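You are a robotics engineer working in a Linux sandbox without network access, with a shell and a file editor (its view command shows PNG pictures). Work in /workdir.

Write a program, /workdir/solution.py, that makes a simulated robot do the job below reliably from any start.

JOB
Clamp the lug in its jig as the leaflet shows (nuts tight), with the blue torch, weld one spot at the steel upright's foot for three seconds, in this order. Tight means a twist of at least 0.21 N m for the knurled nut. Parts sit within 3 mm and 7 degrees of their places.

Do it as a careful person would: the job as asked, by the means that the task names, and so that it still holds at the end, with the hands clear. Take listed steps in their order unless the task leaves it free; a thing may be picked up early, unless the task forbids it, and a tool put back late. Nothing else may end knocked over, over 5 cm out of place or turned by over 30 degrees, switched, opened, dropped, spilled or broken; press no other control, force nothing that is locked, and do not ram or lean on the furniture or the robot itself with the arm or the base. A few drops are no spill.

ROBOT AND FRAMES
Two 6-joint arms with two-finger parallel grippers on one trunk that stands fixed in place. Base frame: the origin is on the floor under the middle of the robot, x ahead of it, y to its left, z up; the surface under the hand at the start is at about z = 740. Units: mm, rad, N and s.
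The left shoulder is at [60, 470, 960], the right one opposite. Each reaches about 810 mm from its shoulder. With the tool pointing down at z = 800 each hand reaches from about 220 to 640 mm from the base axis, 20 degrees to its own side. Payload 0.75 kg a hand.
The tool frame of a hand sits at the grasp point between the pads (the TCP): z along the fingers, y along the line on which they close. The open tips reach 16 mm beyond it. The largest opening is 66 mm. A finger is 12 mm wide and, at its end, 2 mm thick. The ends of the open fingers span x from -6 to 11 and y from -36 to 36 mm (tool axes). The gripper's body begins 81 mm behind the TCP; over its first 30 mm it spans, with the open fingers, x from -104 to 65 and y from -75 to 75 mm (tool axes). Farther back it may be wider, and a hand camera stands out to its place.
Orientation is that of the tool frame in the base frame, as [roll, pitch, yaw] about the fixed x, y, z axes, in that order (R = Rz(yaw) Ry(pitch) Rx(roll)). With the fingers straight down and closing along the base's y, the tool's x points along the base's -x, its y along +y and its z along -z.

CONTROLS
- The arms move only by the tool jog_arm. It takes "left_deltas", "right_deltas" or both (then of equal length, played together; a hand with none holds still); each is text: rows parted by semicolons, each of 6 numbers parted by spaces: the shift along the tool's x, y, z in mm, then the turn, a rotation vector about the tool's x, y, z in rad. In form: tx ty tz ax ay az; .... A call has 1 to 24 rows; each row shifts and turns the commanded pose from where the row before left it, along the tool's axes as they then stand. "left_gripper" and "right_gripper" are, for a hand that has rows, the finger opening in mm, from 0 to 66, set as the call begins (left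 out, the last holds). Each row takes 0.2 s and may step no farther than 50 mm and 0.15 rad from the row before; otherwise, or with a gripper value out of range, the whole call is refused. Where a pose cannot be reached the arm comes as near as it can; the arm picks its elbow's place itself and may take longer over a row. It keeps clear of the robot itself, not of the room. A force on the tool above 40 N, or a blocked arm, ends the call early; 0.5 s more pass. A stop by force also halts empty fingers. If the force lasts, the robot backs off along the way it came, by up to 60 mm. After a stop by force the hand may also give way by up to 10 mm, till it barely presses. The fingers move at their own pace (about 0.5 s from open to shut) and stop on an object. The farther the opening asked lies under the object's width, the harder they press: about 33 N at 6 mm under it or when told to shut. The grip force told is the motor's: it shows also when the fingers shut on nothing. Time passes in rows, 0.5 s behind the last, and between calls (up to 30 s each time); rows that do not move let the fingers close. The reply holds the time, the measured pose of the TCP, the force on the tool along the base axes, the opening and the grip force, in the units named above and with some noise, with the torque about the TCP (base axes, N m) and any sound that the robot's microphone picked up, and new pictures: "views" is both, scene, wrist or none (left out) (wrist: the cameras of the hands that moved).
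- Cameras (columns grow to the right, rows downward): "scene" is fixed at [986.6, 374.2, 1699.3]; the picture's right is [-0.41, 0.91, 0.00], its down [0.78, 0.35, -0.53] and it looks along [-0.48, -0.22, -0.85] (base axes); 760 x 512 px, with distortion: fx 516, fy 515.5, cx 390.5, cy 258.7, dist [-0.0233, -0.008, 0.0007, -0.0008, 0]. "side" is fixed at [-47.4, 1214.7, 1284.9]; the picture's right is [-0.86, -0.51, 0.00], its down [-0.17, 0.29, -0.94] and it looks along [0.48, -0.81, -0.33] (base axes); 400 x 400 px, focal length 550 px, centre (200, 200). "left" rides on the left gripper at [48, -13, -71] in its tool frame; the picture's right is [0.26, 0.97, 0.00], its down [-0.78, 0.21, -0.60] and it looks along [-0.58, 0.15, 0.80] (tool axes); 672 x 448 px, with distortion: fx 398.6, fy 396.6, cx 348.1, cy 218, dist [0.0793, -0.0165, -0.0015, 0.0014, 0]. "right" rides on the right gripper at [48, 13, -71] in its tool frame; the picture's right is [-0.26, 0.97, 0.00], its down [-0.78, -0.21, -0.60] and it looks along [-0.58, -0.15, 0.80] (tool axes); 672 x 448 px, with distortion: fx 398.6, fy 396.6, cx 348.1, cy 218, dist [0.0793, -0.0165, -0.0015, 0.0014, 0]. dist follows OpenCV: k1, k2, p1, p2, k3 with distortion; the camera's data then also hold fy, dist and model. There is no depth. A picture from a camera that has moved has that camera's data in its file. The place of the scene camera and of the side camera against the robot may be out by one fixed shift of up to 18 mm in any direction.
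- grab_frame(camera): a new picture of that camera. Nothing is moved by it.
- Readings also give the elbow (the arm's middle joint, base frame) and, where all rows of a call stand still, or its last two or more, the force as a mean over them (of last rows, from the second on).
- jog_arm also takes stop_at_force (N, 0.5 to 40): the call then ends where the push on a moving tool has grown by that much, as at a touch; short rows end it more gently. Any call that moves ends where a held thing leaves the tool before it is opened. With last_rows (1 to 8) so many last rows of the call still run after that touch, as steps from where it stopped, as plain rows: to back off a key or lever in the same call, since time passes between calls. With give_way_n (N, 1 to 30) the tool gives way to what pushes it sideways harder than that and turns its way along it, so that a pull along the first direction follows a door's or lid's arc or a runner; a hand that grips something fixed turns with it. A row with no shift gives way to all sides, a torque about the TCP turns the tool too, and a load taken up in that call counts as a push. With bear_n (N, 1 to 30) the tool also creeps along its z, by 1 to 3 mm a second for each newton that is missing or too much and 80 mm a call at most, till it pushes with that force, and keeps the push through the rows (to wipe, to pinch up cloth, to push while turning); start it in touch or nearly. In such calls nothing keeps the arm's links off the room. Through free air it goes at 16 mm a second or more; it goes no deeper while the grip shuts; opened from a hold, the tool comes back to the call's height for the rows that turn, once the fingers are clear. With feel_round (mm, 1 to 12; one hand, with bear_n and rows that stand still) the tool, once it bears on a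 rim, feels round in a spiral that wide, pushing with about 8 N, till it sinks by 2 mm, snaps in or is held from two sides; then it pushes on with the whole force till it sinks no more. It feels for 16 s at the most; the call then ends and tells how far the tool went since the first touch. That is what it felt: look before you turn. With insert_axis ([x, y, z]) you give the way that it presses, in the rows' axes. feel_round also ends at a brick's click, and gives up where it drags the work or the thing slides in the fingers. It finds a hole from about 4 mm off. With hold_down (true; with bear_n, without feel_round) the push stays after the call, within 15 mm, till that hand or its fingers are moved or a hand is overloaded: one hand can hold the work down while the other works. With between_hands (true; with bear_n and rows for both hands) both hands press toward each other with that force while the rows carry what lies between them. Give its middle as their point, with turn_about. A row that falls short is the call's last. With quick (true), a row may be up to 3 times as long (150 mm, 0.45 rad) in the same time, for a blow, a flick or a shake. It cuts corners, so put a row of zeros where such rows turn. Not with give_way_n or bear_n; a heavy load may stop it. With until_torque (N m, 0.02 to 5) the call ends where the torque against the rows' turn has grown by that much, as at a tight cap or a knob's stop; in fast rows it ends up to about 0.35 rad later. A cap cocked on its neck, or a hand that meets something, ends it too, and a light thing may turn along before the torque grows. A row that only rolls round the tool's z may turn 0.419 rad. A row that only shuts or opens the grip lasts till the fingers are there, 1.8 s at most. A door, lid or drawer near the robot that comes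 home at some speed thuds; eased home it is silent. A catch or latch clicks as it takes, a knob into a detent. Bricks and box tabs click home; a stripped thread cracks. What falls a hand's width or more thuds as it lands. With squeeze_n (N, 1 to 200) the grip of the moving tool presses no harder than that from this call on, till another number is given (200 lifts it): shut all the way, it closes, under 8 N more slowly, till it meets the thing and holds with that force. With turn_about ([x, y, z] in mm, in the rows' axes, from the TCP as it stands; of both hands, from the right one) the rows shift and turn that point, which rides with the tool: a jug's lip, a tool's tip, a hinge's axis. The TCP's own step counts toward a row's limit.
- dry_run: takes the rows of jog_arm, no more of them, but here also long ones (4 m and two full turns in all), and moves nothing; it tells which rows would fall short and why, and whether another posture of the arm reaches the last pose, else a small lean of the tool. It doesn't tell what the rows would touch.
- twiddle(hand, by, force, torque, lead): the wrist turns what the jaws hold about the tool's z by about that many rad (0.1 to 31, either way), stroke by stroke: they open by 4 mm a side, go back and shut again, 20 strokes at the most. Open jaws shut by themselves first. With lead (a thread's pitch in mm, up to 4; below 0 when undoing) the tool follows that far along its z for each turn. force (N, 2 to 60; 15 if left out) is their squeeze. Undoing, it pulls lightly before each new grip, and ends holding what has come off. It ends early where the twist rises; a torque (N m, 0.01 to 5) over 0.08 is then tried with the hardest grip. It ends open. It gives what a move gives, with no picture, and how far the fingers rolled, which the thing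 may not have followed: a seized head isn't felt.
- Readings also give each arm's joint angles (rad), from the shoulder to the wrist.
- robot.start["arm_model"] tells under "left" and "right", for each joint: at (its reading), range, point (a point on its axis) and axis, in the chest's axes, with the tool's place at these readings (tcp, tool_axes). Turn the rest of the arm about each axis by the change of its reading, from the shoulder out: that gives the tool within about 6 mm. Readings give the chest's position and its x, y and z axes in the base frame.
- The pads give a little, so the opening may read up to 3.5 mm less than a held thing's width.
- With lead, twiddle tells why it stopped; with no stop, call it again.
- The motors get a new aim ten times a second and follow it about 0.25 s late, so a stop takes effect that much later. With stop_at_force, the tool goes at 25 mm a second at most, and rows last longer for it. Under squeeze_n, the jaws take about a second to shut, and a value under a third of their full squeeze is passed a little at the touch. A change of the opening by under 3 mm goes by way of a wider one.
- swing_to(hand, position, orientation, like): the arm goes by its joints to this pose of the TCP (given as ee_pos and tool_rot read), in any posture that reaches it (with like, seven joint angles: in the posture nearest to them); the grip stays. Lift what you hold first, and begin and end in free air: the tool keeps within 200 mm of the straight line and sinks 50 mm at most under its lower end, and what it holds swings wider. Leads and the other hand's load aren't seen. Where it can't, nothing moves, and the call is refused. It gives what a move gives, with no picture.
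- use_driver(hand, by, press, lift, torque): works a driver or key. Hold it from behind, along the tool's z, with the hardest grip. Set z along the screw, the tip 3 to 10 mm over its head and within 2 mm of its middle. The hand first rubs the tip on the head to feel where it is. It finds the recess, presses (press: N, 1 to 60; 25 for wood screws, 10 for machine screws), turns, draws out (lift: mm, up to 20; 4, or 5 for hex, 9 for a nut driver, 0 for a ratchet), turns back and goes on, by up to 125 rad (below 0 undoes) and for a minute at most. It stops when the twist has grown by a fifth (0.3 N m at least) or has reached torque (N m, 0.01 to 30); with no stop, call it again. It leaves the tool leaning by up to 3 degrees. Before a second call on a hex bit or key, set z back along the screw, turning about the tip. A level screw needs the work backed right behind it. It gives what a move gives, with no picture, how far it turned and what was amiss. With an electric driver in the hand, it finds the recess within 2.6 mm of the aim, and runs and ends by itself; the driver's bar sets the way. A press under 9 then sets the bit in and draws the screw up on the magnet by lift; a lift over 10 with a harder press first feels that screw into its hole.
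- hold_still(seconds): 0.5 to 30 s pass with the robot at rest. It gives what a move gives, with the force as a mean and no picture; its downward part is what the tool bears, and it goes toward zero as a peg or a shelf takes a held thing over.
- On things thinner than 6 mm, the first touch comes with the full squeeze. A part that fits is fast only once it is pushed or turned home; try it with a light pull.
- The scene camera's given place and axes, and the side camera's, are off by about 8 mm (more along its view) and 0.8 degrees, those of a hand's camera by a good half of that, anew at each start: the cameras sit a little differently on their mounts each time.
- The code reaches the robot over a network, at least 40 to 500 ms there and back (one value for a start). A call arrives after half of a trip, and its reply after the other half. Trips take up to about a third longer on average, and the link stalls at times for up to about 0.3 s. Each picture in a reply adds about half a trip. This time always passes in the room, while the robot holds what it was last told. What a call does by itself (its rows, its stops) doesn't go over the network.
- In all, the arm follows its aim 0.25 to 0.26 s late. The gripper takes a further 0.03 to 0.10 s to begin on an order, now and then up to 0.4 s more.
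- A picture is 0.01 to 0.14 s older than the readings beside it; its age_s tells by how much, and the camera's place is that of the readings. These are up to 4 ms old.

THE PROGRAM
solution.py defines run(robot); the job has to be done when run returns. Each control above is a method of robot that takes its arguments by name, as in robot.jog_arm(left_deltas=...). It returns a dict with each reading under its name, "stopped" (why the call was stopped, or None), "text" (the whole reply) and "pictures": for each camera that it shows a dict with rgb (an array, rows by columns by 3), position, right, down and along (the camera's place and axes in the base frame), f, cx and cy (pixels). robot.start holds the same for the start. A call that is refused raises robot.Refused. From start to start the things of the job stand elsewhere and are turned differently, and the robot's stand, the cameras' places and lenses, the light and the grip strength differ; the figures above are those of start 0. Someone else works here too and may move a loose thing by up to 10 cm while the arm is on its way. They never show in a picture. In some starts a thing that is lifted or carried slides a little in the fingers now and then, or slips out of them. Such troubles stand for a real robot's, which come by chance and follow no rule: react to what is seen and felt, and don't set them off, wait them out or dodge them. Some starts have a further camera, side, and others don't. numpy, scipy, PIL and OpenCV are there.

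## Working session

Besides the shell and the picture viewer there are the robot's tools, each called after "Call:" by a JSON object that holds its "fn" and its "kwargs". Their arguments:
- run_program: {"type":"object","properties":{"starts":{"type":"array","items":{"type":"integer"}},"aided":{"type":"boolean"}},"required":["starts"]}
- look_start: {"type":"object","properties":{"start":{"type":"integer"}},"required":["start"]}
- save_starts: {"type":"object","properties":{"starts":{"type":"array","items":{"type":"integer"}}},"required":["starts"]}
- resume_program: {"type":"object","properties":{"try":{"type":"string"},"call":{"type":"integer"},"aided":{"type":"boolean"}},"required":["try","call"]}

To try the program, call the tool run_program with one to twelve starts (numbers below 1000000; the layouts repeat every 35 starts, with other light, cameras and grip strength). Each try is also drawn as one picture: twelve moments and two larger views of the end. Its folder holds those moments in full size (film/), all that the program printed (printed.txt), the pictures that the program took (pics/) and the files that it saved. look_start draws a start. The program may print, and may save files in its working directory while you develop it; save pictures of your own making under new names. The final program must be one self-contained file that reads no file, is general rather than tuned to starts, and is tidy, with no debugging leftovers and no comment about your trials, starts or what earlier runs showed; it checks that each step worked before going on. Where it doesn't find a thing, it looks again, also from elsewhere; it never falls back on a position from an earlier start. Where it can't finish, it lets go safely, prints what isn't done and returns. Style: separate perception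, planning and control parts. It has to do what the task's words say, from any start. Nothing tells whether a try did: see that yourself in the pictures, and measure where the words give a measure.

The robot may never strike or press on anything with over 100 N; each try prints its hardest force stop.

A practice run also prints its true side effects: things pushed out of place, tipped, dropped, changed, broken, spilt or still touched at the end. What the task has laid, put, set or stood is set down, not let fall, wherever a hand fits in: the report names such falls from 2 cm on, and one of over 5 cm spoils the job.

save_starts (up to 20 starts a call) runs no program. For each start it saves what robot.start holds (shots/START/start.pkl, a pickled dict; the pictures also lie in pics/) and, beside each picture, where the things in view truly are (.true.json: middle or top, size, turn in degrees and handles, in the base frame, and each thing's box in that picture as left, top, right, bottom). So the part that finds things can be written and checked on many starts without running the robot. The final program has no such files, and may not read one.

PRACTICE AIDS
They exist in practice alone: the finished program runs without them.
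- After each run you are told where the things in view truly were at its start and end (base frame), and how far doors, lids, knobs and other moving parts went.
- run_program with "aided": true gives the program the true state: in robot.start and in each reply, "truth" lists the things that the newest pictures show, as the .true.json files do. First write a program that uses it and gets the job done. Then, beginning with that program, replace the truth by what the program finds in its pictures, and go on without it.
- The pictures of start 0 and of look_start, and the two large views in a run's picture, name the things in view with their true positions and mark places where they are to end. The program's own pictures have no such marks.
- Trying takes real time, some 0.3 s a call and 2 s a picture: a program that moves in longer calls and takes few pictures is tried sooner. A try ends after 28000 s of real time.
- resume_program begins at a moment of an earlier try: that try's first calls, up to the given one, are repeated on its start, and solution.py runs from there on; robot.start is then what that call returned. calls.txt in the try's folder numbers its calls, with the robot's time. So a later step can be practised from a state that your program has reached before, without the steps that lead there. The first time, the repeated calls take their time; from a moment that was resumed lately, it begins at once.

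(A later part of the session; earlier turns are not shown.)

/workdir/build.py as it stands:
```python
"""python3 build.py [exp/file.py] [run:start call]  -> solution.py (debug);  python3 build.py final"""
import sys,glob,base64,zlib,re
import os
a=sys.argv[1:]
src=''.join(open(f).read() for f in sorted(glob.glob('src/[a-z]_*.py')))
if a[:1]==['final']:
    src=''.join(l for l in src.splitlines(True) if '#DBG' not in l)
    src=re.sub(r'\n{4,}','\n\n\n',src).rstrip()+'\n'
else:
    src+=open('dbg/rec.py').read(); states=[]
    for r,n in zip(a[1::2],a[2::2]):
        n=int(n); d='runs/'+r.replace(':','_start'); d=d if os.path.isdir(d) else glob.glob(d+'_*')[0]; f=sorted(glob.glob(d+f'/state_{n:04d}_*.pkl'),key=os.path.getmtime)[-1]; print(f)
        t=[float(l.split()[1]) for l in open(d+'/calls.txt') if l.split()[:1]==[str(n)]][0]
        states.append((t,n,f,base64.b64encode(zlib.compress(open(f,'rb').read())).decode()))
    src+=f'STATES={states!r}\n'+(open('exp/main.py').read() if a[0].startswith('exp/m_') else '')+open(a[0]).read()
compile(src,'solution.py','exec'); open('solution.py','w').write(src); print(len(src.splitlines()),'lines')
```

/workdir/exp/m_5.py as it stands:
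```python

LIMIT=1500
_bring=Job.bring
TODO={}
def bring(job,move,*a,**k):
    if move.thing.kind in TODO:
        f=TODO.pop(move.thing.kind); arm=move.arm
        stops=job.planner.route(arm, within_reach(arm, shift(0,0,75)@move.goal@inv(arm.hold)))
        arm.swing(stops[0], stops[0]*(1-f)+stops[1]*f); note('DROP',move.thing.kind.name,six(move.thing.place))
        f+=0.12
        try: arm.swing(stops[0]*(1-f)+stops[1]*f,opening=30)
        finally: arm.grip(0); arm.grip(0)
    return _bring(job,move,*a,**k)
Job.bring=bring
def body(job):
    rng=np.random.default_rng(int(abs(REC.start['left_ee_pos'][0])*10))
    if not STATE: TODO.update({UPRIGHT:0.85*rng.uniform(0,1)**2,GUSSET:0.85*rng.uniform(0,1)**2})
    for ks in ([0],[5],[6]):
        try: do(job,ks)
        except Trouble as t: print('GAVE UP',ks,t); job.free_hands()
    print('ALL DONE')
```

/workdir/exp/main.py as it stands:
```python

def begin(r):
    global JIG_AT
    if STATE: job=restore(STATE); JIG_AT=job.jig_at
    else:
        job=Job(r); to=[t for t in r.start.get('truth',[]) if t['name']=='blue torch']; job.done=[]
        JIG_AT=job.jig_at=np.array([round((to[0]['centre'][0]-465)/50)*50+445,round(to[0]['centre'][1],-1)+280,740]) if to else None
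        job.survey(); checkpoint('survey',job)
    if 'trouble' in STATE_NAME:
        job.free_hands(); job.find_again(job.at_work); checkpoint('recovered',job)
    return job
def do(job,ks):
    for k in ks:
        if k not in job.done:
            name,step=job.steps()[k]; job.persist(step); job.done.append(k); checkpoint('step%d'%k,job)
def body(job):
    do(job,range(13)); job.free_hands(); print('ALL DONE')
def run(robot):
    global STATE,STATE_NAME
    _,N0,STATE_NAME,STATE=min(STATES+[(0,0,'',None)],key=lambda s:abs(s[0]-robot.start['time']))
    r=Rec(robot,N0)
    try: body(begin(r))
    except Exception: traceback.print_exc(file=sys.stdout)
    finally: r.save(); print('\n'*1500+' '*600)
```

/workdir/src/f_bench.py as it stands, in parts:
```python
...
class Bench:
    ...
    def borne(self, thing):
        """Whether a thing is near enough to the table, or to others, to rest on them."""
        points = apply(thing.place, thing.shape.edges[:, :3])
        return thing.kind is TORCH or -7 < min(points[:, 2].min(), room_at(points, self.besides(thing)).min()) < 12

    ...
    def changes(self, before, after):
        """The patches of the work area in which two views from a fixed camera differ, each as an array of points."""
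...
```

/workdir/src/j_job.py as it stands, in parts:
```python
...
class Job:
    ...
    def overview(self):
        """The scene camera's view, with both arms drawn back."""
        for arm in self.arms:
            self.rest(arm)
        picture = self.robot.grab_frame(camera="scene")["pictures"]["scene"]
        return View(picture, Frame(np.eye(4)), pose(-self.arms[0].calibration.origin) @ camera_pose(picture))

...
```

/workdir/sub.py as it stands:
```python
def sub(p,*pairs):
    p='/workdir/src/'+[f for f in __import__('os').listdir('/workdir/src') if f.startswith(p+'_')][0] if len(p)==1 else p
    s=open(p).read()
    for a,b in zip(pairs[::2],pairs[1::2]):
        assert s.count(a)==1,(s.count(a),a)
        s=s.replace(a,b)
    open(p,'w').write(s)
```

Call:
{"fn": "run_program", "kwargs": {"starts": [1085,1086,1087,1088,1092,1094,1095,1096,1100,1102,1105,1111], "aided": true}}

```text
start 1085: the program ran to its end; ended at 232 s after 128 calls; force stops 0; side effects: none; picture: runs/037_start1085/film.png
truly, at the start (base frame, mm): slotted plate middle [460.0, 435.0, 764.0], turned -123.0 degrees; steel upright middle [572.0, 434.0, 785.0], turned -33.0 degrees; gusset middle [540.0, 383.0, 771.0], turned -123.0 degrees; strap clamp middle [386.0, 138.0, 746.0], turned -137.0 degrees; gusset middle [508.0, 333.0, 771.0], turned -123.0 degrees; strap clamp middle [567.0, 190.0, 746.0], turned 117.0 degrees; knurled nut middle [424.0, -169.0, 749.0], turned -5.0 degrees; knurled nut middle [399.0, -455.0, 749.0], turned -101.0 degrees; blue torch middle [515.0, -261.0, 796.0], turned -90.0 degrees; blue torch trigger middle [515.0, -260.0, 835.0], slid to -0.0 (shut 0.0, open 5.0)
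truly, at the end (base frame, mm): slotted plate middle [495.0, 20.0, 764.0], turned 0.0 degrees; steel upright middle [659.0, 382.0, 743.0], turned 80.0 degrees; gusset middle [540.0, 384.0, 771.0], turned -123.0 degrees; strap clamp middle [386.0, 138.0, 746.0], turned -137.0 degrees; gusset middle [507.0, 333.0, 771.0], turned -123.0 degrees; strap clamp middle [567.0, 190.0, 746.0], turned 117.0 degrees; knurled nut middle [424.0, -169.0, 749.0], turned -5.0 degrees; knurled nut middle [399.0, -455.0, 749.0], turned -101.0 degrees; blue torch middle [515.0, -261.0, 796.0], turned -90.0 degrees; slotted board middle [501.0, 409.0, 750.0], turned -123.0 degrees; blue torch trigger middle [515.0, -260.0, 835.0], slid to -0.0 (shut 0.0, open 5.0); blue torch hose middle [669.0, -411.0, 756.0]
truly, parts that move: blue torch trigger slides from 0 (shut) to 5 (open) mm: -0 at the start, -0 to -0 on the way, -0 at the end; tack welder switch turns from 0 (shut) to 90 (open) degrees: 90 at the start, 90 to 90 on the way, 90 at the end
 line 2261, in persist
    self.find_again(self.at_work)
    ~~~~~~~~~~~~~~~^^^^^^^^^^^^^^
  File "solution.py", line 1903, in find_again
    patches = [last[None]] * self.bench.borne(thing) + self.bench.changes(self.before, self.overview())
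              ~~~~~~~~~~~~~^~~~~~~~~~~~~~~~~~~~~~~~~
TypeError: can't multiply sequence by non-int of type 'numpy.bool'
calls 128 pics 58 wait 212 total 287

start 1086: the program ran to its end; ended at 205 s after 111 calls; force stops 0; side effects: none; picture: runs/037_start1086/film.png
truly, at the start (base frame, mm): slotted plate middle [412.0, 336.0, 764.0], turned -73.0 degrees; steel upright middle [485.0, 422.0, 785.0], turned 17.0 degrees; gusset middle [503.0, 365.0, 771.0], turned -73.0 degrees; strap clamp middle [518.0, 177.0, 746.0], turned 28.0 degrees; gusset middle [521.0, 307.0, 771.0], turned -73.0 degrees; strap clamp middle [596.0, 125.0, 746.0], turned -117.0 degrees; knurled nut middle [381.0, -325.0, 749.0], turned 106.0 degrees; knurled nut middle [458.0, -470.0, 749.0], turned -28.0 degrees; blue torch middle [515.0, -311.0, 796.0], turned -90.0 degrees; blue torch trigger middle [515.0, -310.0, 835.0], slid to -0.0 (shut 0.0, open 5.0); slotted board middle [460.0, 351.0, 750.0], turned -73.0 degrees
truly, at the end (base frame, mm): slotted plate middle [495.0, -30.0, 764.0], turned 0.0 degrees; steel upright middle [493.0, 394.0, 771.0], turned 17.0 degrees; gusset middle [505.0, 361.0, 772.0], turned -73.0 degrees; strap clamp middle [518.0, 177.0, 746.0], turned 28.0 degrees; gusset middle [521.0, 307.0, 771.0], turned -73.0 degrees; strap clamp middle [596.0, 125.0, 746.0], turned -117.0 degrees; knurled nut middle [381.0, -325.0, 749.0], turned 106.0 degrees; knurled nut middle [458.0, -470.0, 749.0], turned -28.0 degrees; blue torch middle [515.0, -311.0, 796.0], turned -90.0 degrees; blue torch trigger middle [515.0, -310.0, 835.0], slid to -0.0 (shut 0.0, open 5.0); slotted board middle [460.0, 351.0, 750.0], turned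 -73.0 degrees; blue torch hose middle [669.0, -461.0, 756.0]
truly, parts that move: blue torch trigger slides from 0 (shut) to 5 (open) mm: -0 at the start, -0 to -0 on the way, -0 at the end; tack welder switch turns from 0 (shut) to 90 (open) degrees: 90 at the start, 90 to 90 on the way, 90 at the end
 line 2261, in persist
    self.find_again(self.at_work)
    ~~~~~~~~~~~~~~~^^^^^^^^^^^^^^
  File "solution.py", line 1903, in find_again
    patches = [last[None]] * self.bench.borne(thing) + self.bench.changes(self.before, self.overview())
              ~~~~~~~~~~~~~^~~~~~~~~~~~~~~~~~~~~~~~~
TypeError: can't multiply sequence by non-int of type 'numpy.bool'
calls 111 pics 48 wait 182 total 240

start 1087: the program ran to its end; ended at 154 s after 73 calls; force stops 0; side effects: none; picture: runs/037_start1087/film.png
truly, at the start (base frame, mm): slotted plate middle [529.0, 316.0, 764.0], turned -82.0 degrees; steel upright middle [615.0, 389.0, 785.0], turned 8.0 degrees; gusset middle [624.0, 329.0, 771.0], turned -82.0 degrees; strap clamp middle [574.0, 165.0, 746.0], turned -158.0 degrees; gusset middle [633.0, 270.0, 771.0], turned -82.0 degrees; strap clamp middle [489.0, 80.0, 746.0], turned 160.0 degrees; knurled nut middle [344.0, -206.0, 749.0], turned 81.0 degrees; knurled nut middle [298.0, -400.0, 749.0], turned 178.0 degrees; blue torch middle [465.0, -360.0, 796.0], turned -90.0 degrees; blue torch trigger middle [465.0, -360.0, 835.0], slid to -0.0 (shut 0.0, open 5.0)
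truly, at the end (base frame, mm): slotted plate middle [376.0, 66.0, 744.0], turned -92.0 degrees; steel upright middle [615.0, 389.0, 785.0], turned 8.0 degrees; gusset middle [624.0, 329.0, 771.0], turned -82.0 degrees; strap clamp middle [574.0, 165.0, 746.0], turned -158.0 degrees; gusset middle [633.0, 270.0, 771.0], turned -82.0 degrees; strap clamp middle [489.0, 80.0, 746.0], turned 160.0 degrees; knurled nut middle [344.0, -206.0, 749.0], turned 81.0 degrees; knurled nut middle [298.0, -400.0, 749.0], turned 178.0 degrees; blue torch middle [465.0, -360.0, 796.0], turned -90.0 degrees; blue torch trigger middle [465.0, -360.0, 835.0], slid to -0.0 (shut 0.0, open 5.0); slotted board middle [579.0, 323.0, 750.0], turned -82.0 degrees; blue torch hose middle [620.0, -511.0, 756.0]; leaflet middle [807.0, 200.0, 873.0], turned -92.0 degrees
truly, parts that move: blue torch trigger slides from 0 (shut) to 5 (open) mm: -0 at the start, -0 to -0 on the way, -0 at the end; tack welder switch turns from 0 (shut) to 90 (open) degrees: 90 at the start, 90 to 90 on the way, 90 at the end
"solution.py", line 2012, in lay_down
    self.find_again(thing)
    ~~~~~~~~~~~~~~~^^^^^^^
  File "solution.py", line 1903, in find_again
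    patches = [last[None]] * self.bench.borne(thing) + self.bench.changes(self.before, self.overview())
              ~~~~~~~~~~~~~^~~~~~~~~~~~~~~~~~~~~~~~~
TypeError: can't multiply sequence by non-int of type 'numpy.bool'
calls 73 pics 26 wait 141 total 194

start 1088: the program ran to its end; ended at 206 s after 116 calls; force stops 0; side effects: none; picture: runs/037_start1088/film.png
truly, at the start (base frame, mm): slotted plate middle [493.0, 375.0, 764.0], turned -82.0 degrees; steel upright middle [579.0, 447.0, 785.0], turned 8.0 degrees; gusset middle [588.0, 388.0, 771.0], turned -82.0 degrees; strap clamp middle [416.0, 175.0, 746.0], turned -29.0 degrees; gusset middle [596.0, 328.0, 771.0], turned -82.0 degrees; strap clamp middle [586.0, 111.0, 746.0], turned -24.0 degrees; knurled nut middle [351.0, -179.0, 749.0], turned 107.0 degrees; knurled nut middle [356.0, -412.0, 749.0], turned 103.0 degrees; blue torch middle [515.0, -310.0, 796.0], turned -90.0 degrees; blue torch trigger middle [515.0, -310.0, 835.0], slid to -0.0 (shut 0.0, open 5.0)
truly, at the end (base frame, mm): slotted plate middle [495.0, -30.0, 764.0], turned 0.0 degrees; steel upright middle [580.0, 441.0, 785.0], turned 7.0 degrees; gusset middle [588.0, 387.0, 771.0], turned -82.0 degrees; strap clamp middle [416.0, 175.0, 746.0], turned -29.0 degrees; gusset middle [596.0, 328.0, 771.0], turned -82.0 degrees; strap clamp middle [586.0, 111.0, 746.0], turned -24.0 degrees; knurled nut middle [351.0, -179.0, 749.0], turned 107.0 degrees; knurled nut middle [356.0, -412.0, 749.0], turned 103.0 degrees; blue torch middle [515.0, -310.0, 796.0], turned -90.0 degrees; slotted board middle [542.0, 381.0, 750.0], turned -83.0 degrees; blue torch trigger middle [515.0,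 -310.0, 835.0], slid to -0.0 (shut 0.0, open 5.0); leaflet middle [779.0, 183.0, 873.0], turned -88.0 degrees; blue torch hose middle [670.0, -461.0, 756.0]
truly, parts that move: blue torch trigger slides from 0 (shut) to 5 (open) mm: -0 at the start, -0 to -0 on the way, -0 at the end; tack welder switch turns from 0 (shut) to 90 (open) degrees: 90 at the start, 90 to 90 on the way, 90 at the end
 line 2261, in persist
    self.find_again(self.at_work)
    ~~~~~~~~~~~~~~~^^^^^^^^^^^^^^
  File "solution.py", line 1903, in find_again
    patches = [last[None]] * self.bench.borne(thing) + self.bench.changes(self.before, self.overview())
              ~~~~~~~~~~~~~^~~~~~~~~~~~~~~~~~~~~~~~~
TypeError: can't multiply sequence by non-int of type 'numpy.bool'
calls 116 pics 49 wait 194 total 268

start 1092: the program ran to its end; ended at 196 s after 107 calls; force stops 0; side effects: none; picture: runs/037_start1092/film.png
truly, at the start (base frame, mm): slotted plate middle [451.0, 395.0, 764.0], turned -104.0 degrees; steel upright middle [558.0, 431.0, 785.0], turned -14.0 degrees; gusset middle [544.0, 372.0, 771.0], turned -104.0 degrees; strap clamp middle [468.0, 91.0, 746.0], turned 34.0 degrees; gusset middle [530.0, 314.0, 771.0], turned -104.0 degrees; strap clamp middle [642.0, 51.0, 746.0], turned -53.0 degrees; knurled nut middle [371.0, -327.0, 749.0], turned 152.0 degrees; knurled nut middle [380.0, -402.0, 749.0], turned -22.0 degrees; blue torch middle [515.0, -311.0, 796.0], turned -90.0 degrees; blue torch trigger middle [515.0, -310.0, 835.0], slid to -0.0 (shut 0.0, open 5.0); slotted board middle [499.0, 383.0, 750.0], turned -104.0 degrees
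truly, at the end (base frame, mm): slotted plate middle [495.0, -30.0, 764.0], turned 0.0 degrees; steel upright middle [558.0, 431.0, 785.0], turned -14.0 degrees; gusset middle [544.0, 373.0, 771.0], turned -104.0 degrees; strap clamp middle [468.0, 91.0, 746.0], turned 34.0 degrees; gusset middle [530.0, 315.0, 771.0], turned -104.0 degrees; strap clamp middle [642.0, 51.0, 746.0], turned -53.0 degrees; knurled nut middle [371.0, -327.0, 749.0], turned 152.0 degrees; knurled nut middle [380.0, -402.0, 749.0], turned -22.0 degrees; blue torch middle [515.0, -311.0, 796.0], turned -90.0 degrees; blue torch trigger middle [515.0, -310.0, 835.0], slid to -0.0 (shut 0.0, open 5.0); slotted board middle [500.0, 384.0, 750.0], turned -104.0 degrees; blue torch hose middle [669.0, -461.0, 756.0]
truly, parts that move: blue torch trigger slides from 0 (shut) to 5 (open) mm: -0 at the start, -0 to -0 on the way, -0 at the end
 line 2261, in persist
    self.find_again(self.at_work)
    ~~~~~~~~~~~~~~~^^^^^^^^^^^^^^
  File "solution.py", line 1903, in find_again
    patches = [last[None]] * self.bench.borne(thing) + self.bench.changes(self.before, self.overview())
              ~~~~~~~~~~~~~^~~~~~~~~~~~~~~~~~~~~~~~~
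TypeError: can't multiply sequence by non-int of type 'numpy.bool'
calls 107 pics 46 wait 182 total 256

start 1094: the program ran to its end; ended at 224 s after 129 calls; force stops 0; side effects: none; picture: runs/037_start1094/film.png
truly, at the start (base frame, mm): slotted plate middle [491.0, 432.0, 764.0], turned -121.0 degrees; steel upright middle [603.0, 435.0, 785.0], turned -31.0 degrees; gusset middle [573.0, 383.0, 771.0], turned -121.0 degrees; strap clamp middle [456.0, 208.0, 746.0], turned -33.0 degrees; gusset middle [543.0, 331.0, 771.0], turned -121.0 degrees; strap clamp middle [535.0, 187.0, 746.0], turned 109.0 degrees; knurled nut middle [400.0, -100.0, 749.0], turned -173.0 degrees; knurled nut middle [430.0, -233.0, 749.0], turned -32.0 degrees; blue torch middle [565.0, -261.0, 796.0], turned -90.0 degrees; blue torch trigger middle [565.0, -260.0, 835.0], slid to -0.0 (shut 0.0, open 5.0); slotted board middle [534.0, 406.0, 750.0], turned -121.0 degrees
truly, at the end (base frame, mm): slotted plate middle [545.0, 20.0, 764.0], turned 0.0 degrees; steel upright middle [460.0, 360.0, 751.0], turned 77.0 degrees; gusset middle [572.0, 385.0, 771.0], turned -121.0 degrees; strap clamp middle [456.0, 208.0, 746.0], turned -33.0 degrees; gusset middle [542.0, 333.0, 771.0], turned -121.0 degrees; strap clamp middle [535.0, 187.0, 746.0], turned 109.0 degrees; knurled nut middle [400.0, -100.0, 749.0], turned -173.0 degrees; knurled nut middle [430.0, -233.0, 749.0], turned -32.0 degrees; blue torch middle [565.0, -261.0, 796.0], turned -90.0 degrees; slotted board middle [533.0, 408.0, 750.0], turned -121.0 degrees; blue torch trigger middle [565.0, -260.0, 835.0], slid to -0.0 (shut 0.0, open 5.0)
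truly, parts that move: blue torch trigger slides from 0 (shut) to 5 (open) mm: -0 at the start, -0 to -0 on the way, -0 at the end; tack welder switch turns from 0 (shut) to 90 (open) degrees: 90 at the start, 90 to 90 on the way, 90 at the end
 line 2261, in persist
    self.find_again(self.at_work)
    ~~~~~~~~~~~~~~~^^^^^^^^^^^^^^
  File "solution.py", line 1903, in find_again
    patches = [last[None]] * self.bench.borne(thing) + self.bench.changes(self.before, self.overview())
              ~~~~~~~~~~~~~^~~~~~~~~~~~~~~~~~~~~~~~~
TypeError: can't multiply sequence by non-int of type 'numpy.bool'
calls 129 pics 54 wait 211 total 280

start 1095: the program ran to its end; ended at 217 s after 126 calls; force stops 0; side effects: none; picture: runs/037_start1095/film.png
truly, at the start (base frame, mm): slotted plate middle [511.0, 381.0, 764.0], turned -117.0 degrees; steel upright middle [623.0, 391.0, 785.0], turned -27.0 degrees; gusset middle [597.0, 337.0, 771.0], turned -117.0 degrees; strap clamp middle [490.0, 146.0, 746.0], turned -47.0 degrees; gusset middle [569.0, 284.0, 771.0], turned -117.0 degrees; strap clamp middle [656.0, 155.0, 746.0], turned 14.0 degrees; knurled nut middle [343.0, -355.0, 749.0], turned 151.0 degrees; knurled nut middle [357.0, -493.0, 749.0], turned -8.0 degrees; blue torch middle [515.0, -311.0, 796.0], turned -90.0 degrees; blue torch trigger middle [515.0, -310.0, 835.0], slid to -0.0 (shut 0.0, open 5.0); slotted board middle [556.0, 359.0, 750.0], turned -117.0 degrees
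truly, at the end (base frame, mm): slotted plate middle [495.0, -30.0, 764.0], turned 0.0 degrees; steel upright middle [610.0, 355.0, 778.0], turned -41.0 degrees; gusset middle [595.0, 334.0, 772.0], turned -117.0 degrees; strap clamp middle [490.0, 146.0, 746.0], turned -47.0 degrees; gusset middle [569.0, 284.0, 771.0], turned -117.0 degrees; strap clamp middle [656.0, 155.0, 746.0], turned 14.0 degrees; knurled nut middle [343.0, -355.0, 749.0], turned 151.0 degrees; knurled nut middle [357.0, -493.0, 749.0], turned -8.0 degrees; blue torch middle [515.0, -311.0, 796.0], turned -90.0 degrees; blue torch trigger middle [515.0, -310.0, 835.0], slid to -0.0 (shut 0.0, open 5.0); slotted board middle [556.0, 359.0, 750.0], turned -117.0 degrees; blue torch hose middle [669.0, -461.0, 756.0]
truly, parts that move: blue torch trigger slides from 0 (shut) to 5 (open) mm: -0 at the start, -0 to -0 on the way, -0 at the end; tack welder switch turns from 0 (shut) to 90 (open) degrees: 90 at the start, 90 to 90 on the way, 90 at the end
 line 2261, in persist
    self.find_again(self.at_work)
    ~~~~~~~~~~~~~~~^^^^^^^^^^^^^^
  File "solution.py", line 1903, in find_again
    patches = [last[None]] * self.bench.borne(thing) + self.bench.changes(self.before, self.overview())
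              ~~~~~~~~~~~~~^~~~~~~~~~~~~~~~~~~~~~~~~
TypeError: can't multiply sequence by non-int of type 'numpy.bool'
calls 126 pics 53 wait 206 total 273

start 1096: the program ran to its end; ended at 295 s after 148 calls; force stops 0; side effects: none; picture: runs/037_start1096/film.png
truly, at the start (base frame, mm): slotted plate middle [558.0, 402.0, 764.0], turned -120.0 degrees; steel upright middle [671.0, 406.0, 785.0], turned -30.0 degrees; gusset middle [641.0, 354.0, 771.0], turned -120.0 degrees; strap clamp middle [445.0, 121.0, 746.0], turned -155.0 degrees; gusset middle [612.0, 302.0, 771.0], turned -120.0 degrees; strap clamp middle [584.0, 162.0, 746.0], turned -20.0 degrees; knurled nut middle [466.0, -220.0, 749.0], turned 81.0 degrees; knurled nut middle [384.0, -428.0, 749.0], turned 178.0 degrees; blue torch middle [515.0, -311.0, 796.0], turned -90.0 degrees; blue torch trigger middle [515.0, -310.0, 835.0], slid to -0.0 (shut 0.0, open 5.0); slotted board middle [602.0, 377.0, 750.0], turned -120.0 degrees
truly, at the end (base frame, mm): slotted plate middle [495.0, -30.0, 764.0], turned 0.0 degrees; steel upright middle [692.0, 441.0, 760.0], turned -30.0 degrees; gusset middle [641.0, 354.0, 771.0], turned -120.0 degrees; strap clamp middle [448.0, 121.0, 746.0], turned -155.0 degrees; gusset middle [611.0, 302.0, 771.0], turned -120.0 degrees; strap clamp middle [584.0, 162.0, 746.0], turned -20.0 degrees; knurled nut middle [466.0, -220.0, 749.0], turned 81.0 degrees; knurled nut middle [384.0, -428.0, 749.0], turned 178.0 degrees; blue torch middle [515.0, -311.0, 796.0], turned -90.0 degrees; blue torch trigger middle [515.0, -310.0, 835.0], slid to -0.0 (shut 0.0, open 5.0); slotted board middle [602.0, 377.0, 750.0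], turned -120.0 degrees; blue torch hose middle [669.0, -461.0, 756.0]
truly, parts that move: blue torch trigger slides from 0 (shut) to 5 (open) mm: -0 at the start, -0 to -0 on the way, -0 at the end; tack welder switch turns from 0 (shut) to 90 (open) degrees: 90 at the start, 90 to 90 on the way, 90 at the end
 line 2261, in persist
    self.find_again(self.at_work)
    ~~~~~~~~~~~~~~~^^^^^^^^^^^^^^
  File "solution.py", line 1903, in find_again
    patches = [last[None]] * self.bench.borne(thing) + self.bench.changes(self.before, self.overview())
              ~~~~~~~~~~~~~^~~~~~~~~~~~~~~~~~~~~~~~~
TypeError: can't multiply sequence by non-int of type 'numpy.bool'
calls 148 pics 56 wait 263 total 339

start 1100: the program ran to its end; ended at 222 s after 110 calls; force stops 0; side effects: none; picture: runs/037_start1100/film.png
truly, at the start (base frame, mm): slotted plate middle [487.0, 386.0, 764.0], turned -128.0 degrees; steel upright middle [598.0, 375.0, 785.0], turned -38.0 degrees; gusset middle [562.0, 327.0, 771.0], turned -128.0 degrees; strap clamp middle [442.0, 100.0, 746.0], turned 16.0 degrees; gusset middle [526.0, 280.0, 771.0], turned -128.0 degrees; strap clamp middle [393.0, 178.0, 746.0], turned 152.0 degrees; knurled nut middle [324.0, -182.0, 749.0], turned 122.0 degrees; knurled nut middle [298.0, -504.0, 749.0], turned 61.0 degrees; blue torch middle [465.0, -310.0, 796.0], turned -90.0 degrees; blue torch trigger middle [465.0, -310.0, 835.0], slid to -0.0 (shut 0.0, open 5.0); slotted board middle [526.0, 355.0, 750.0], turned -128.0 degrees
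truly, at the end (base frame, mm): slotted plate middle [445.0, -30.0, 764.0], turned 0.0 degrees; steel upright middle [598.0, 376.0, 785.0], turned -37.0 degrees; gusset middle [562.0, 327.0, 771.0], turned -128.0 degrees; strap clamp middle [442.0, 100.0, 746.0], turned 16.0 degrees; gusset middle [526.0, 280.0, 771.0], turned -128.0 degrees; strap clamp middle [393.0, 178.0, 746.0], turned 152.0 degrees; knurled nut middle [324.0, -182.0, 749.0], turned 122.0 degrees; knurled nut middle [298.0, -504.0, 749.0], turned 61.0 degrees; blue torch middle [465.0, -310.0, 796.0], turned -90.0 degrees; blue torch trigger middle [465.0, -310.0, 835.0], slid to -0.0 (shut 0.0, open 5.0); slotted board middle [526.0, 355.0, 750.0], turned -128.0 degrees; blue torch hose middle [620.0, -461.0, 756.0]
truly, parts that move: blue torch trigger slides from 0 (shut) to 5 (open) mm: -0 at the start, -0 to -0 on the way, -0 at the end; tack welder switch turns from 0 (shut) to 90 (open) degrees: 90 at the start, 90 to 90 on the way, 90 at the end
 line 2261, in persist
    self.find_again(self.at_work)
    ~~~~~~~~~~~~~~~^^^^^^^^^^^^^^
  File "solution.py", line 1903, in find_again
    patches = [last[None]] * self.bench.borne(thing) + self.bench.changes(self.before, self.overview())
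              ~~~~~~~~~~~~~^~~~~~~~~~~~~~~~~~~~~~~~~
TypeError: can't multiply sequence by non-int of type 'numpy.bool'
calls 110 pics 48 wait 196 total 261

start 1102: the program ran to its end; ended at 212 s after 120 calls; force stops 0; side effects: none; picture: runs/037_start1102/film.png
truly, at the start (base frame, mm): slotted plate middle [457.0, 350.0, 764.0], turned -67.0 degrees; steel upright middle [522.0, 442.0, 785.0], turned 23.0 degrees; gusset middle [545.0, 387.0, 771.0], turned -67.0 degrees; strap clamp middle [310.0, 138.0, 746.0], turned -113.0 degrees; gusset middle [568.0, 331.0, 771.0], turned -67.0 degrees; strap clamp middle [427.0, 191.0, 746.0], turned -99.0 degrees; knurled nut middle [329.0, -168.0, 749.0], turned 115.0 degrees; knurled nut middle [342.0, -290.0, 749.0], turned -162.0 degrees; blue torch middle [465.0, -261.0, 796.0], turned -90.0 degrees; blue torch trigger middle [465.0, -260.0, 835.0], slid to -0.0 (shut 0.0, open 5.0); slotted board middle [503.0, 369.0, 750.0], turned -67.0 degrees
truly, at the end (base frame, mm): slotted plate middle [445.0, 20.0, 764.0], turned 0.0 degrees; steel upright middle [527.0, 425.0, 793.0], turned 21.0 degrees; gusset middle [545.0, 387.0, 771.0], turned -67.0 degrees; strap clamp middle [310.0, 138.0, 746.0], turned -113.0 degrees; gusset middle [568.0, 331.0, 771.0], turned -67.0 degrees; strap clamp middle [427.0, 191.0, 746.0], turned -99.0 degrees; knurled nut middle [329.0, -168.0, 749.0], turned 115.0 degrees; knurled nut middle [342.0, -290.0, 749.0], turned -162.0 degrees; blue torch middle [465.0, -261.0, 796.0], turned -90.0 degrees; blue torch trigger middle [465.0, -260.0, 835.0], slid to -0.0 (shut 0.0, open 5.0); slotted board middle [503.0, 369.0, 750.0], turned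 -67.0 degrees; blue torch hose middle [619.0, -411.0, 756.0]
truly, parts that move: blue torch trigger slides from 0 (shut) to 5 (open) mm: -0 at the start, -0 to -0 on the way, -0 at the end; tack welder switch turns from 0 (shut) to 90 (open) degrees: 90 at the start, 90 to 90 on the way, 90 at the end
 line 2261, in persist
    self.find_again(self.at_work)
    ~~~~~~~~~~~~~~~^^^^^^^^^^^^^^
  File "solution.py", line 1903, in find_again
    patches = [last[None]] * self.bench.borne(thing) + self.bench.changes(self.before, self.overview())
              ~~~~~~~~~~~~~^~~~~~~~~~~~~~~~~~~~~~~~~
TypeError: can't multiply sequence by non-int of type 'numpy.bool'
calls 120 pics 51 wait 199 total 274

start 1105: the program ran to its end; ended at 207 s after 118 calls; force stops 0; side effects: none; picture: runs/037_start1105/film.png
truly, at the start (base frame, mm): slotted plate middle [440.0, 387.0, 764.0], turned -61.0 degrees; steel upright middle [493.0, 486.0, 785.0], turned 29.0 degrees; gusset middle [523.0, 434.0, 771.0], turned -61.0 degrees; strap clamp middle [297.0, 172.0, 746.0], turned -53.0 degrees; gusset middle [553.0, 382.0, 771.0], turned -61.0 degrees; strap clamp middle [543.0, 154.0, 746.0], turned -71.0 degrees; knurled nut middle [336.0, -356.0, 749.0], turned -19.0 degrees; knurled nut middle [370.0, -453.0, 749.0], turned -157.0 degrees; blue torch middle [465.0, -261.0, 796.0], turned -90.0 degrees; blue torch trigger middle [465.0, -260.0, 835.0], slid to -0.0 (shut 0.0, open 5.0)
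truly, at the end (base frame, mm): slotted plate middle [445.0, 20.0, 764.0], turned 0.0 degrees; steel upright middle [524.0, 425.0, 793.0], turned 27.0 degrees; gusset middle [523.0, 434.0, 771.0], turned -60.0 degrees; strap clamp middle [297.0, 172.0, 746.0], turned -53.0 degrees; gusset middle [552.0, 382.0, 771.0], turned -60.0 degrees; strap clamp middle [543.0, 154.0, 746.0], turned -71.0 degrees; knurled nut middle [336.0, -356.0, 749.0], turned -19.0 degrees; knurled nut middle [370.0, -453.0, 749.0], turned -157.0 degrees; blue torch middle [465.0, -261.0, 796.0], turned -90.0 degrees; blue torch trigger middle [465.0, -260.0, 835.0], slid to -0.0 (shut 0.0, open 5.0); slotted board middle [483.0, 411.0, 750.0], turned -60.0 degrees; blue torch hose middle [619.0, -411.0, 756.0]
truly, parts that move: blue torch trigger slides from 0 (shut) to 5 (open) mm: -0 at the start, -0 to -0 on the way, -0 at the end; tack welder switch turns from 0 (shut) to 90 (open) degrees: 90 at the start, 90 to 90 on the way, 90 at the end
 line 2261, in persist
    self.find_again(self.at_work)
    ~~~~~~~~~~~~~~~^^^^^^^^^^^^^^
  File "solution.py", line 1903, in find_again
    patches = [last[None]] * self.bench.borne(thing) + self.bench.changes(self.before, self.overview())
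              ~~~~~~~~~~~~~^~~~~~~~~~~~~~~~~~~~~~~~~
TypeError: can't multiply sequence by non-int of type 'numpy.bool'
calls 118 pics 51 wait 192 total 257

start 1111: the program ran to its end; ended at 110 s after 53 calls; force stops 0; side effects: none; picture: runs/037_start1111/film.png
truly, at the start (base frame, mm): slotted plate middle [489.0, 357.0, 764.0], turned -76.0 degrees; steel upright middle [567.0, 438.0, 785.0], turned 14.0 degrees; gusset middle [582.0, 380.0, 771.0], turned -76.0 degrees; strap clamp middle [459.0, 131.0, 746.0], turned 11.0 degrees; gusset middle [597.0, 322.0, 771.0], turned -76.0 degrees; strap clamp middle [556.0, 163.0, 746.0], turned 16.0 degrees; knurled nut middle [598.0, -232.0, 749.0], turned -66.0 degrees; knurled nut middle [412.0, -253.0, 749.0], turned -113.0 degrees; blue torch middle [515.0, -311.0, 796.0], turned -90.0 degrees
truly, at the end (base frame, mm): slotted plate middle [503.0, 359.0, 764.0], turned -82.0 degrees; steel upright middle [567.0, 438.0, 785.0], turned 14.0 degrees; gusset middle [582.0, 380.0, 771.0], turned -76.0 degrees; strap clamp middle [459.0, 131.0, 746.0], turned 11.0 degrees; gusset middle [597.0, 322.0, 771.0], turned -76.0 degrees; strap clamp middle [556.0, 163.0, 746.0], turned 16.0 degrees; knurled nut middle [598.0, -232.0, 749.0], turned -66.0 degrees; knurled nut middle [412.0, -253.0, 749.0], turned -113.0 degrees; blue torch middle [515.0, -311.0, 796.0], turned -90.0 degrees; blue torch trigger middle [515.0, -310.0, 835.0], slid to -0.0 (shut 0.0, open 5.0); slotted board middle [538.0, 369.0, 750.0], turned -76.0 degrees; blue torch hose middle [669.0, -461.0, 756.0]
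truly, parts that move: blue torch trigger slides from 0 (shut) to 5 (open) mm: -0 at the start, -0 to -0 on the way, -0 at the end; tack welder switch turns from 0 (shut) to 90 (open) degrees: 90 at the start, 90 to 90 on the way, 90 at the end
", line 2261, in persist
    self.find_again(self.at_work)
    ~~~~~~~~~~~~~~~^^^^^^^^^^^^^^
  File "solution.py", line 1903, in find_again
    patches = [last[None]] * self.bench.borne(thing) + self.bench.changes(self.before, self.overview())
              ~~~~~~~~~~~~~^~~~~~~~~~~~~~~~~~~~~~~~~
TypeError: can't multiply sequence by non-int of type 'numpy.bool'
calls 53 pics 22 wait 87 total 143
```

```bash
cd /workdir; python3 - <<'E'
from sub import sub
sub('j','''        patches = [last[None]] * self.bench.borne(thing) + self.bench.changes(self.before, self.overview())
''','''        patches = self.bench.changes(self.before, self.overview()) + ([last[None]] if self.bench.borne(thing) else [])
''')
E
ls runs/037_start*/state*trouble* | sed 's/runs.037_start//; s/state_//; s/_trouble.pkl//' | tr '\n' ' '; python3 build.py exp/m_5.py 037:1085 $(ls runs/037_start1085/state*trouble* | tail -1 | sed 's/.*state_0//; s/_.*//')
```

```text
1085/0125 1086/0108 1087/0059 1088/0108 1092/0101 1094/0126 1095/0123 1096/0145 1100/0107 1102/0117 1105/0115 1111/0050 runs/037_start1085/state_0125_trouble.pkl
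2416 lines
```

Call:
{"fn": "resume_program", "kwargs": {"try": "037_start1085", "call": 125, "aided": true}}

```text
start 1085: the program ran to its end; ended at 1517 s after 472 calls; force stops 0; side effects: none; picture: runs/038_start1085/film.png
truly, at the start (base frame, mm): slotted plate middle [460.0, 435.0, 764.0], turned -123.0 degrees; steel upright middle [572.0, 434.0, 785.0], turned -33.0 degrees; gusset middle [540.0, 383.0, 771.0], turned -123.0 degrees; strap clamp middle [386.0, 138.0, 746.0], turned -137.0 degrees; gusset middle [508.0, 333.0, 771.0], turned -123.0 degrees; strap clamp middle [567.0, 190.0, 746.0], turned 117.0 degrees; knurled nut middle [424.0, -169.0, 749.0], turned -5.0 degrees; knurled nut middle [399.0, -455.0, 749.0], turned -101.0 degrees; blue torch middle [515.0, -261.0, 796.0], turned -90.0 degrees; blue torch trigger middle [515.0, -260.0, 835.0], slid to -0.0 (shut 0.0, open 5.0)
truly, at the end (base frame, mm): slotted plate middle [495.0, 20.0, 764.0], turned 0.0 degrees; steel upright middle [791.0, 311.0, 743.0], turned 85.0 degrees; gusset middle [540.0, 384.0, 771.0], turned -123.0 degrees; strap clamp middle [386.0, 138.0, 746.0], turned -137.0 degrees; gusset middle [519.0, 33.0, 782.0], turned 0.0 degrees; strap clamp middle [567.0, 190.0, 746.0], turned 117.0 degrees; knurled nut middle [424.0, -169.0, 749.0], turned -5.0 degrees; knurled nut middle [399.0, -455.0, 749.0], turned -101.0 degrees; blue torch middle [515.0, -261.0, 796.0], turned -90.0 degrees; blue torch trigger middle [515.0, -260.0, 835.0], slid to -0.0 (shut 0.0, open 5.0); slotted board middle [501.0, 409.0, 750.0], turned -123.0 degrees; blue torch hose middle [669.0, -411.0, 756.0]
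truly, parts that move: blue torch trigger slides from 0 (shut) to 5 (open) mm: -0 at the start, -0 to -0 on the way, -0 at the end; tack welder switch turns from 0 (shut) to 90 (open) degrees: 90 at the start, 90 to 90 on the way, 90 at the end
8 769', '0.86 81'] F [10.6 -7.6 -1.6]
596 watch right moved [-0.37 -1.63 -0.6 -0.46 0.66 -0.04] ['0.78 208', '0.78 470', '0.77 65'] F [-0.4 -1.1 1.9]
596     gusset [25.16 13.24 27.44 0.16 -0.08 0.58] slip [0. 0. 0. 0. 0. 0.] TRUE [24. 13. 42.] 0.0 0
596 SET gusset True 0.82 147 [ 0.16 0.94 -0.56 0.16 -0.08 0.58]
== checkpoint step6 call 597 t=1253
ALL DONE
calls 597 pics 167 wait 926 total 1253
```

```bash
cd /workdir; cat > rc <<'E'
#!/bin/bash
# recovery digest: ./rc runs/038*
for d in "$@"; do echo "--- $d"; grep -E "DROP|TROUBLE|GAVE|MOVE|gripped|PATCHES|choose.*'.*'.*'.*'.*'|SET|Error|ALL DONE|STOP.*force" $d/printed.txt | awk '/DROP|PATCHES|TROUBLE/{f=1} f' | sed "s/  */ /g; s/'//g; s/\] \[[^]]*\] TRUE/] TRUE/; s/\.\([0-9]\)[0-9]* \([-0-9]\)/.\1 \2/g" | cut -c1-${W:-170} | uniq -f1 | head -${H:-30}; done
E
chmod +x rc; ./rc runs/038*
```

```text
--- runs/038_start1085
129 PATCHES [101.3 213. 127.63] [(29, [40.0, 278.0, 15.0]), (17, [51.0, 356.0, 15.0]), (38, [32.0, 373.0, 15.0]), (49, [91.0, 451.0, 15.0]), (20927, [-152.0, 335.0, 15.0]
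136 choose upright [ 46.0 290.7 16.5 -1.5 2.3 -122.97] [0.2 233, 0.1 221, 0.8 121] TRUE [164. 362. 3.] 80.0 90
143 choose upright [ 56.7 309.8 54.2 -55.9 101.6 36.1 ] [0.2 167, 0.2 194, 0.8 210] TRUE [164. 362. 3.] 80.0 90
151 choose upright [ 77.8 351.5 19.8 43.6 -32.3 -108.69] [0.5 190, 0.2 206, 0.2 202] TRUE [164. 362. 3.] 80.0 90
159 choose upright [112.4 420.7 31.6 5.3 -98.3 -57.98] [0.5 222, 0.3 79, 0.1 252] TRUE [164. 362. 3.] 80.0 90
169 choose upright [ 190.2 -19.9 0.9 79.8 -21.7 -151.05] [0.8 156, 0.8 92, 0.8 93] TRUE [164. 362. 3.] 80.0 90
183 choose upright [190.0 -16.5 13.9 -7.9 -82.6 7.26] [0.8 96, 0.8 155, 0.8 154] TRUE [164. 362. 3.] 80.0 90
193 choose upright [ 184.4 252.1 20.9 -24.0 -76.1 -108.75] [0.3 181, 0.7 208, 0.1 190] TRUE [164. 362. 3.] 80.0 90
205 choose upright [-206.7 -14.5 36.4 91.8 87.2 -48.65] [0.1 216, 0.7 180, 0.3 188] TRUE [164. 362. 3.] 80.0 90
217 choose upright [-253.0 -68.7 4.5 -0.4 0.4 -170.72] [0.6 184, 0.1 189, 0.3 165] TRUE [164. 362. 3.] 80.0 90
230 choose upright [-202.1 98.3 5.2 -4.2 7.7 89.84] [0.7 141, 0.5 102, 0.3 180] TRUE [164. 362. 3.] 80.0 90
242 choose upright [226.4 507.5 32.7 98.3 44.3 -29.1 ] [0.7 187, 0.4 172, 0.2 223] TRUE [164. 362. 3.] 80.0 90
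252 choose upright [ 15.2 -235.0 32.5 -38.5 41.4 82.71] [0.3 168, 0.2 204, 0.6 101] TRUE [164. 362. 3.] 80.0 90
262 choose upright [-200.2 313.6 42.5 -83.9 87.8 60.1 ] [0.6 183, 0.2 188, 0.3 187] TRUE [164. 362. 3.] 80.0 90
272 choose upright [-317.0 -129.4 22.9 11.8 55.5 93.93] [0.3 135, 0.4 177, 0.2 171] TRUE [164. 362. 3.] 80.0 90
281 choose upright [ 23.2 -242.9 33.1 -55.2 43.4 81.38] [0.7 130, 0.3 212, 0.3 104] TRUE [164. 362. 3.] 80.0 90
292 choose upright [ 142.0 -331.8 28.4 27.7 26.2 -72.29] [0.4 192, 0.2 228, 0.5 199] TRUE [164. 362. 3.] 80.0 90
301 choose upright [-255.3 -204. 10.8 -3.9 -7.4 -53.75] [0.2 223, 0.7 187, 0.2 100] TRUE [164. 362. 3.] 80.0 90
310 choose upright [ 158.1 -581.4 4.8 5.8 -62.3 -140.48] [0.4 102, 0.5 154, 0.1 213] TRUE [164. 362. 3.] 80.0 90
322 choose upright [-204.4 -318.5 17.3 25.8 32.0 -88.21] [0.7 156, 0.0 156, 0.5 103] TRUE [164. 362. 3.] 80.0 90
332 choose upright [186.0 271.6 22.7 24.9 -84.5 87.24] [0.7 198, 0.3 195, 0.1 191] TRUE [164. 362. 3.] 80.0 90
340 choose upright [ 197.8 -17.1 8.7 90.9 -19.8 -144.18] [0.8 165, 0.8 101, 0.8 98] TRUE [164. 362. 3.] 80.0 90
352 choose upright [ 195.7 -18.7 3.7 89.1 -15.7 -148.2 ] [0.9 82, 0.8 93, 0.8 92] TRUE [164. 362. 3.] 80.0 90
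360 choose upright [ 197.6 -19.2 7.3 95.9 -16.1 -143.05] [0.8 96, 0.9 148, 0.9 148] TRUE [164. 362. 3.] 80.0 90
370 choose upright [200.6 274.1 11.2 35.9 -30.8 -94.05] [0.4 180, 0.7 176, 0.1 216] TRUE [164. 362. 3.] 80.0 90
380 choose upright [-202.8 165.4 35.5 83.3 84.4 -59.65] [0.1 204, 0.7 168, 0.4 98] TRUE [164. 362. 3.] 80.0 90
390 choose upright [195.6 -21.1 -6.8 -8.4 -37.7 2.98] [0.8 86, 0.8 129, 0.8 130] TRUE [164. 362. 3.] 80.0 90
402 choose upright [-202.2 456.8 36.4 93.1 -90.9 47.5 ] [0.7 171, 0.1 152, 0.2 169] TRUE [164. 362. 3.] 80.0 90
413 choose upright [189.7 357.4 0.5 63.9 -76.5 -77.03] [0.8 216, 0.8 193, 0.7 206] TRUE [164. 362. 3.] 80.0 90
415 MOVE upright left final 8.2 pinch 5 askew 0 head -10 lean 28 camz -0.5 -> head -90 lean 62 camz 0.9
```

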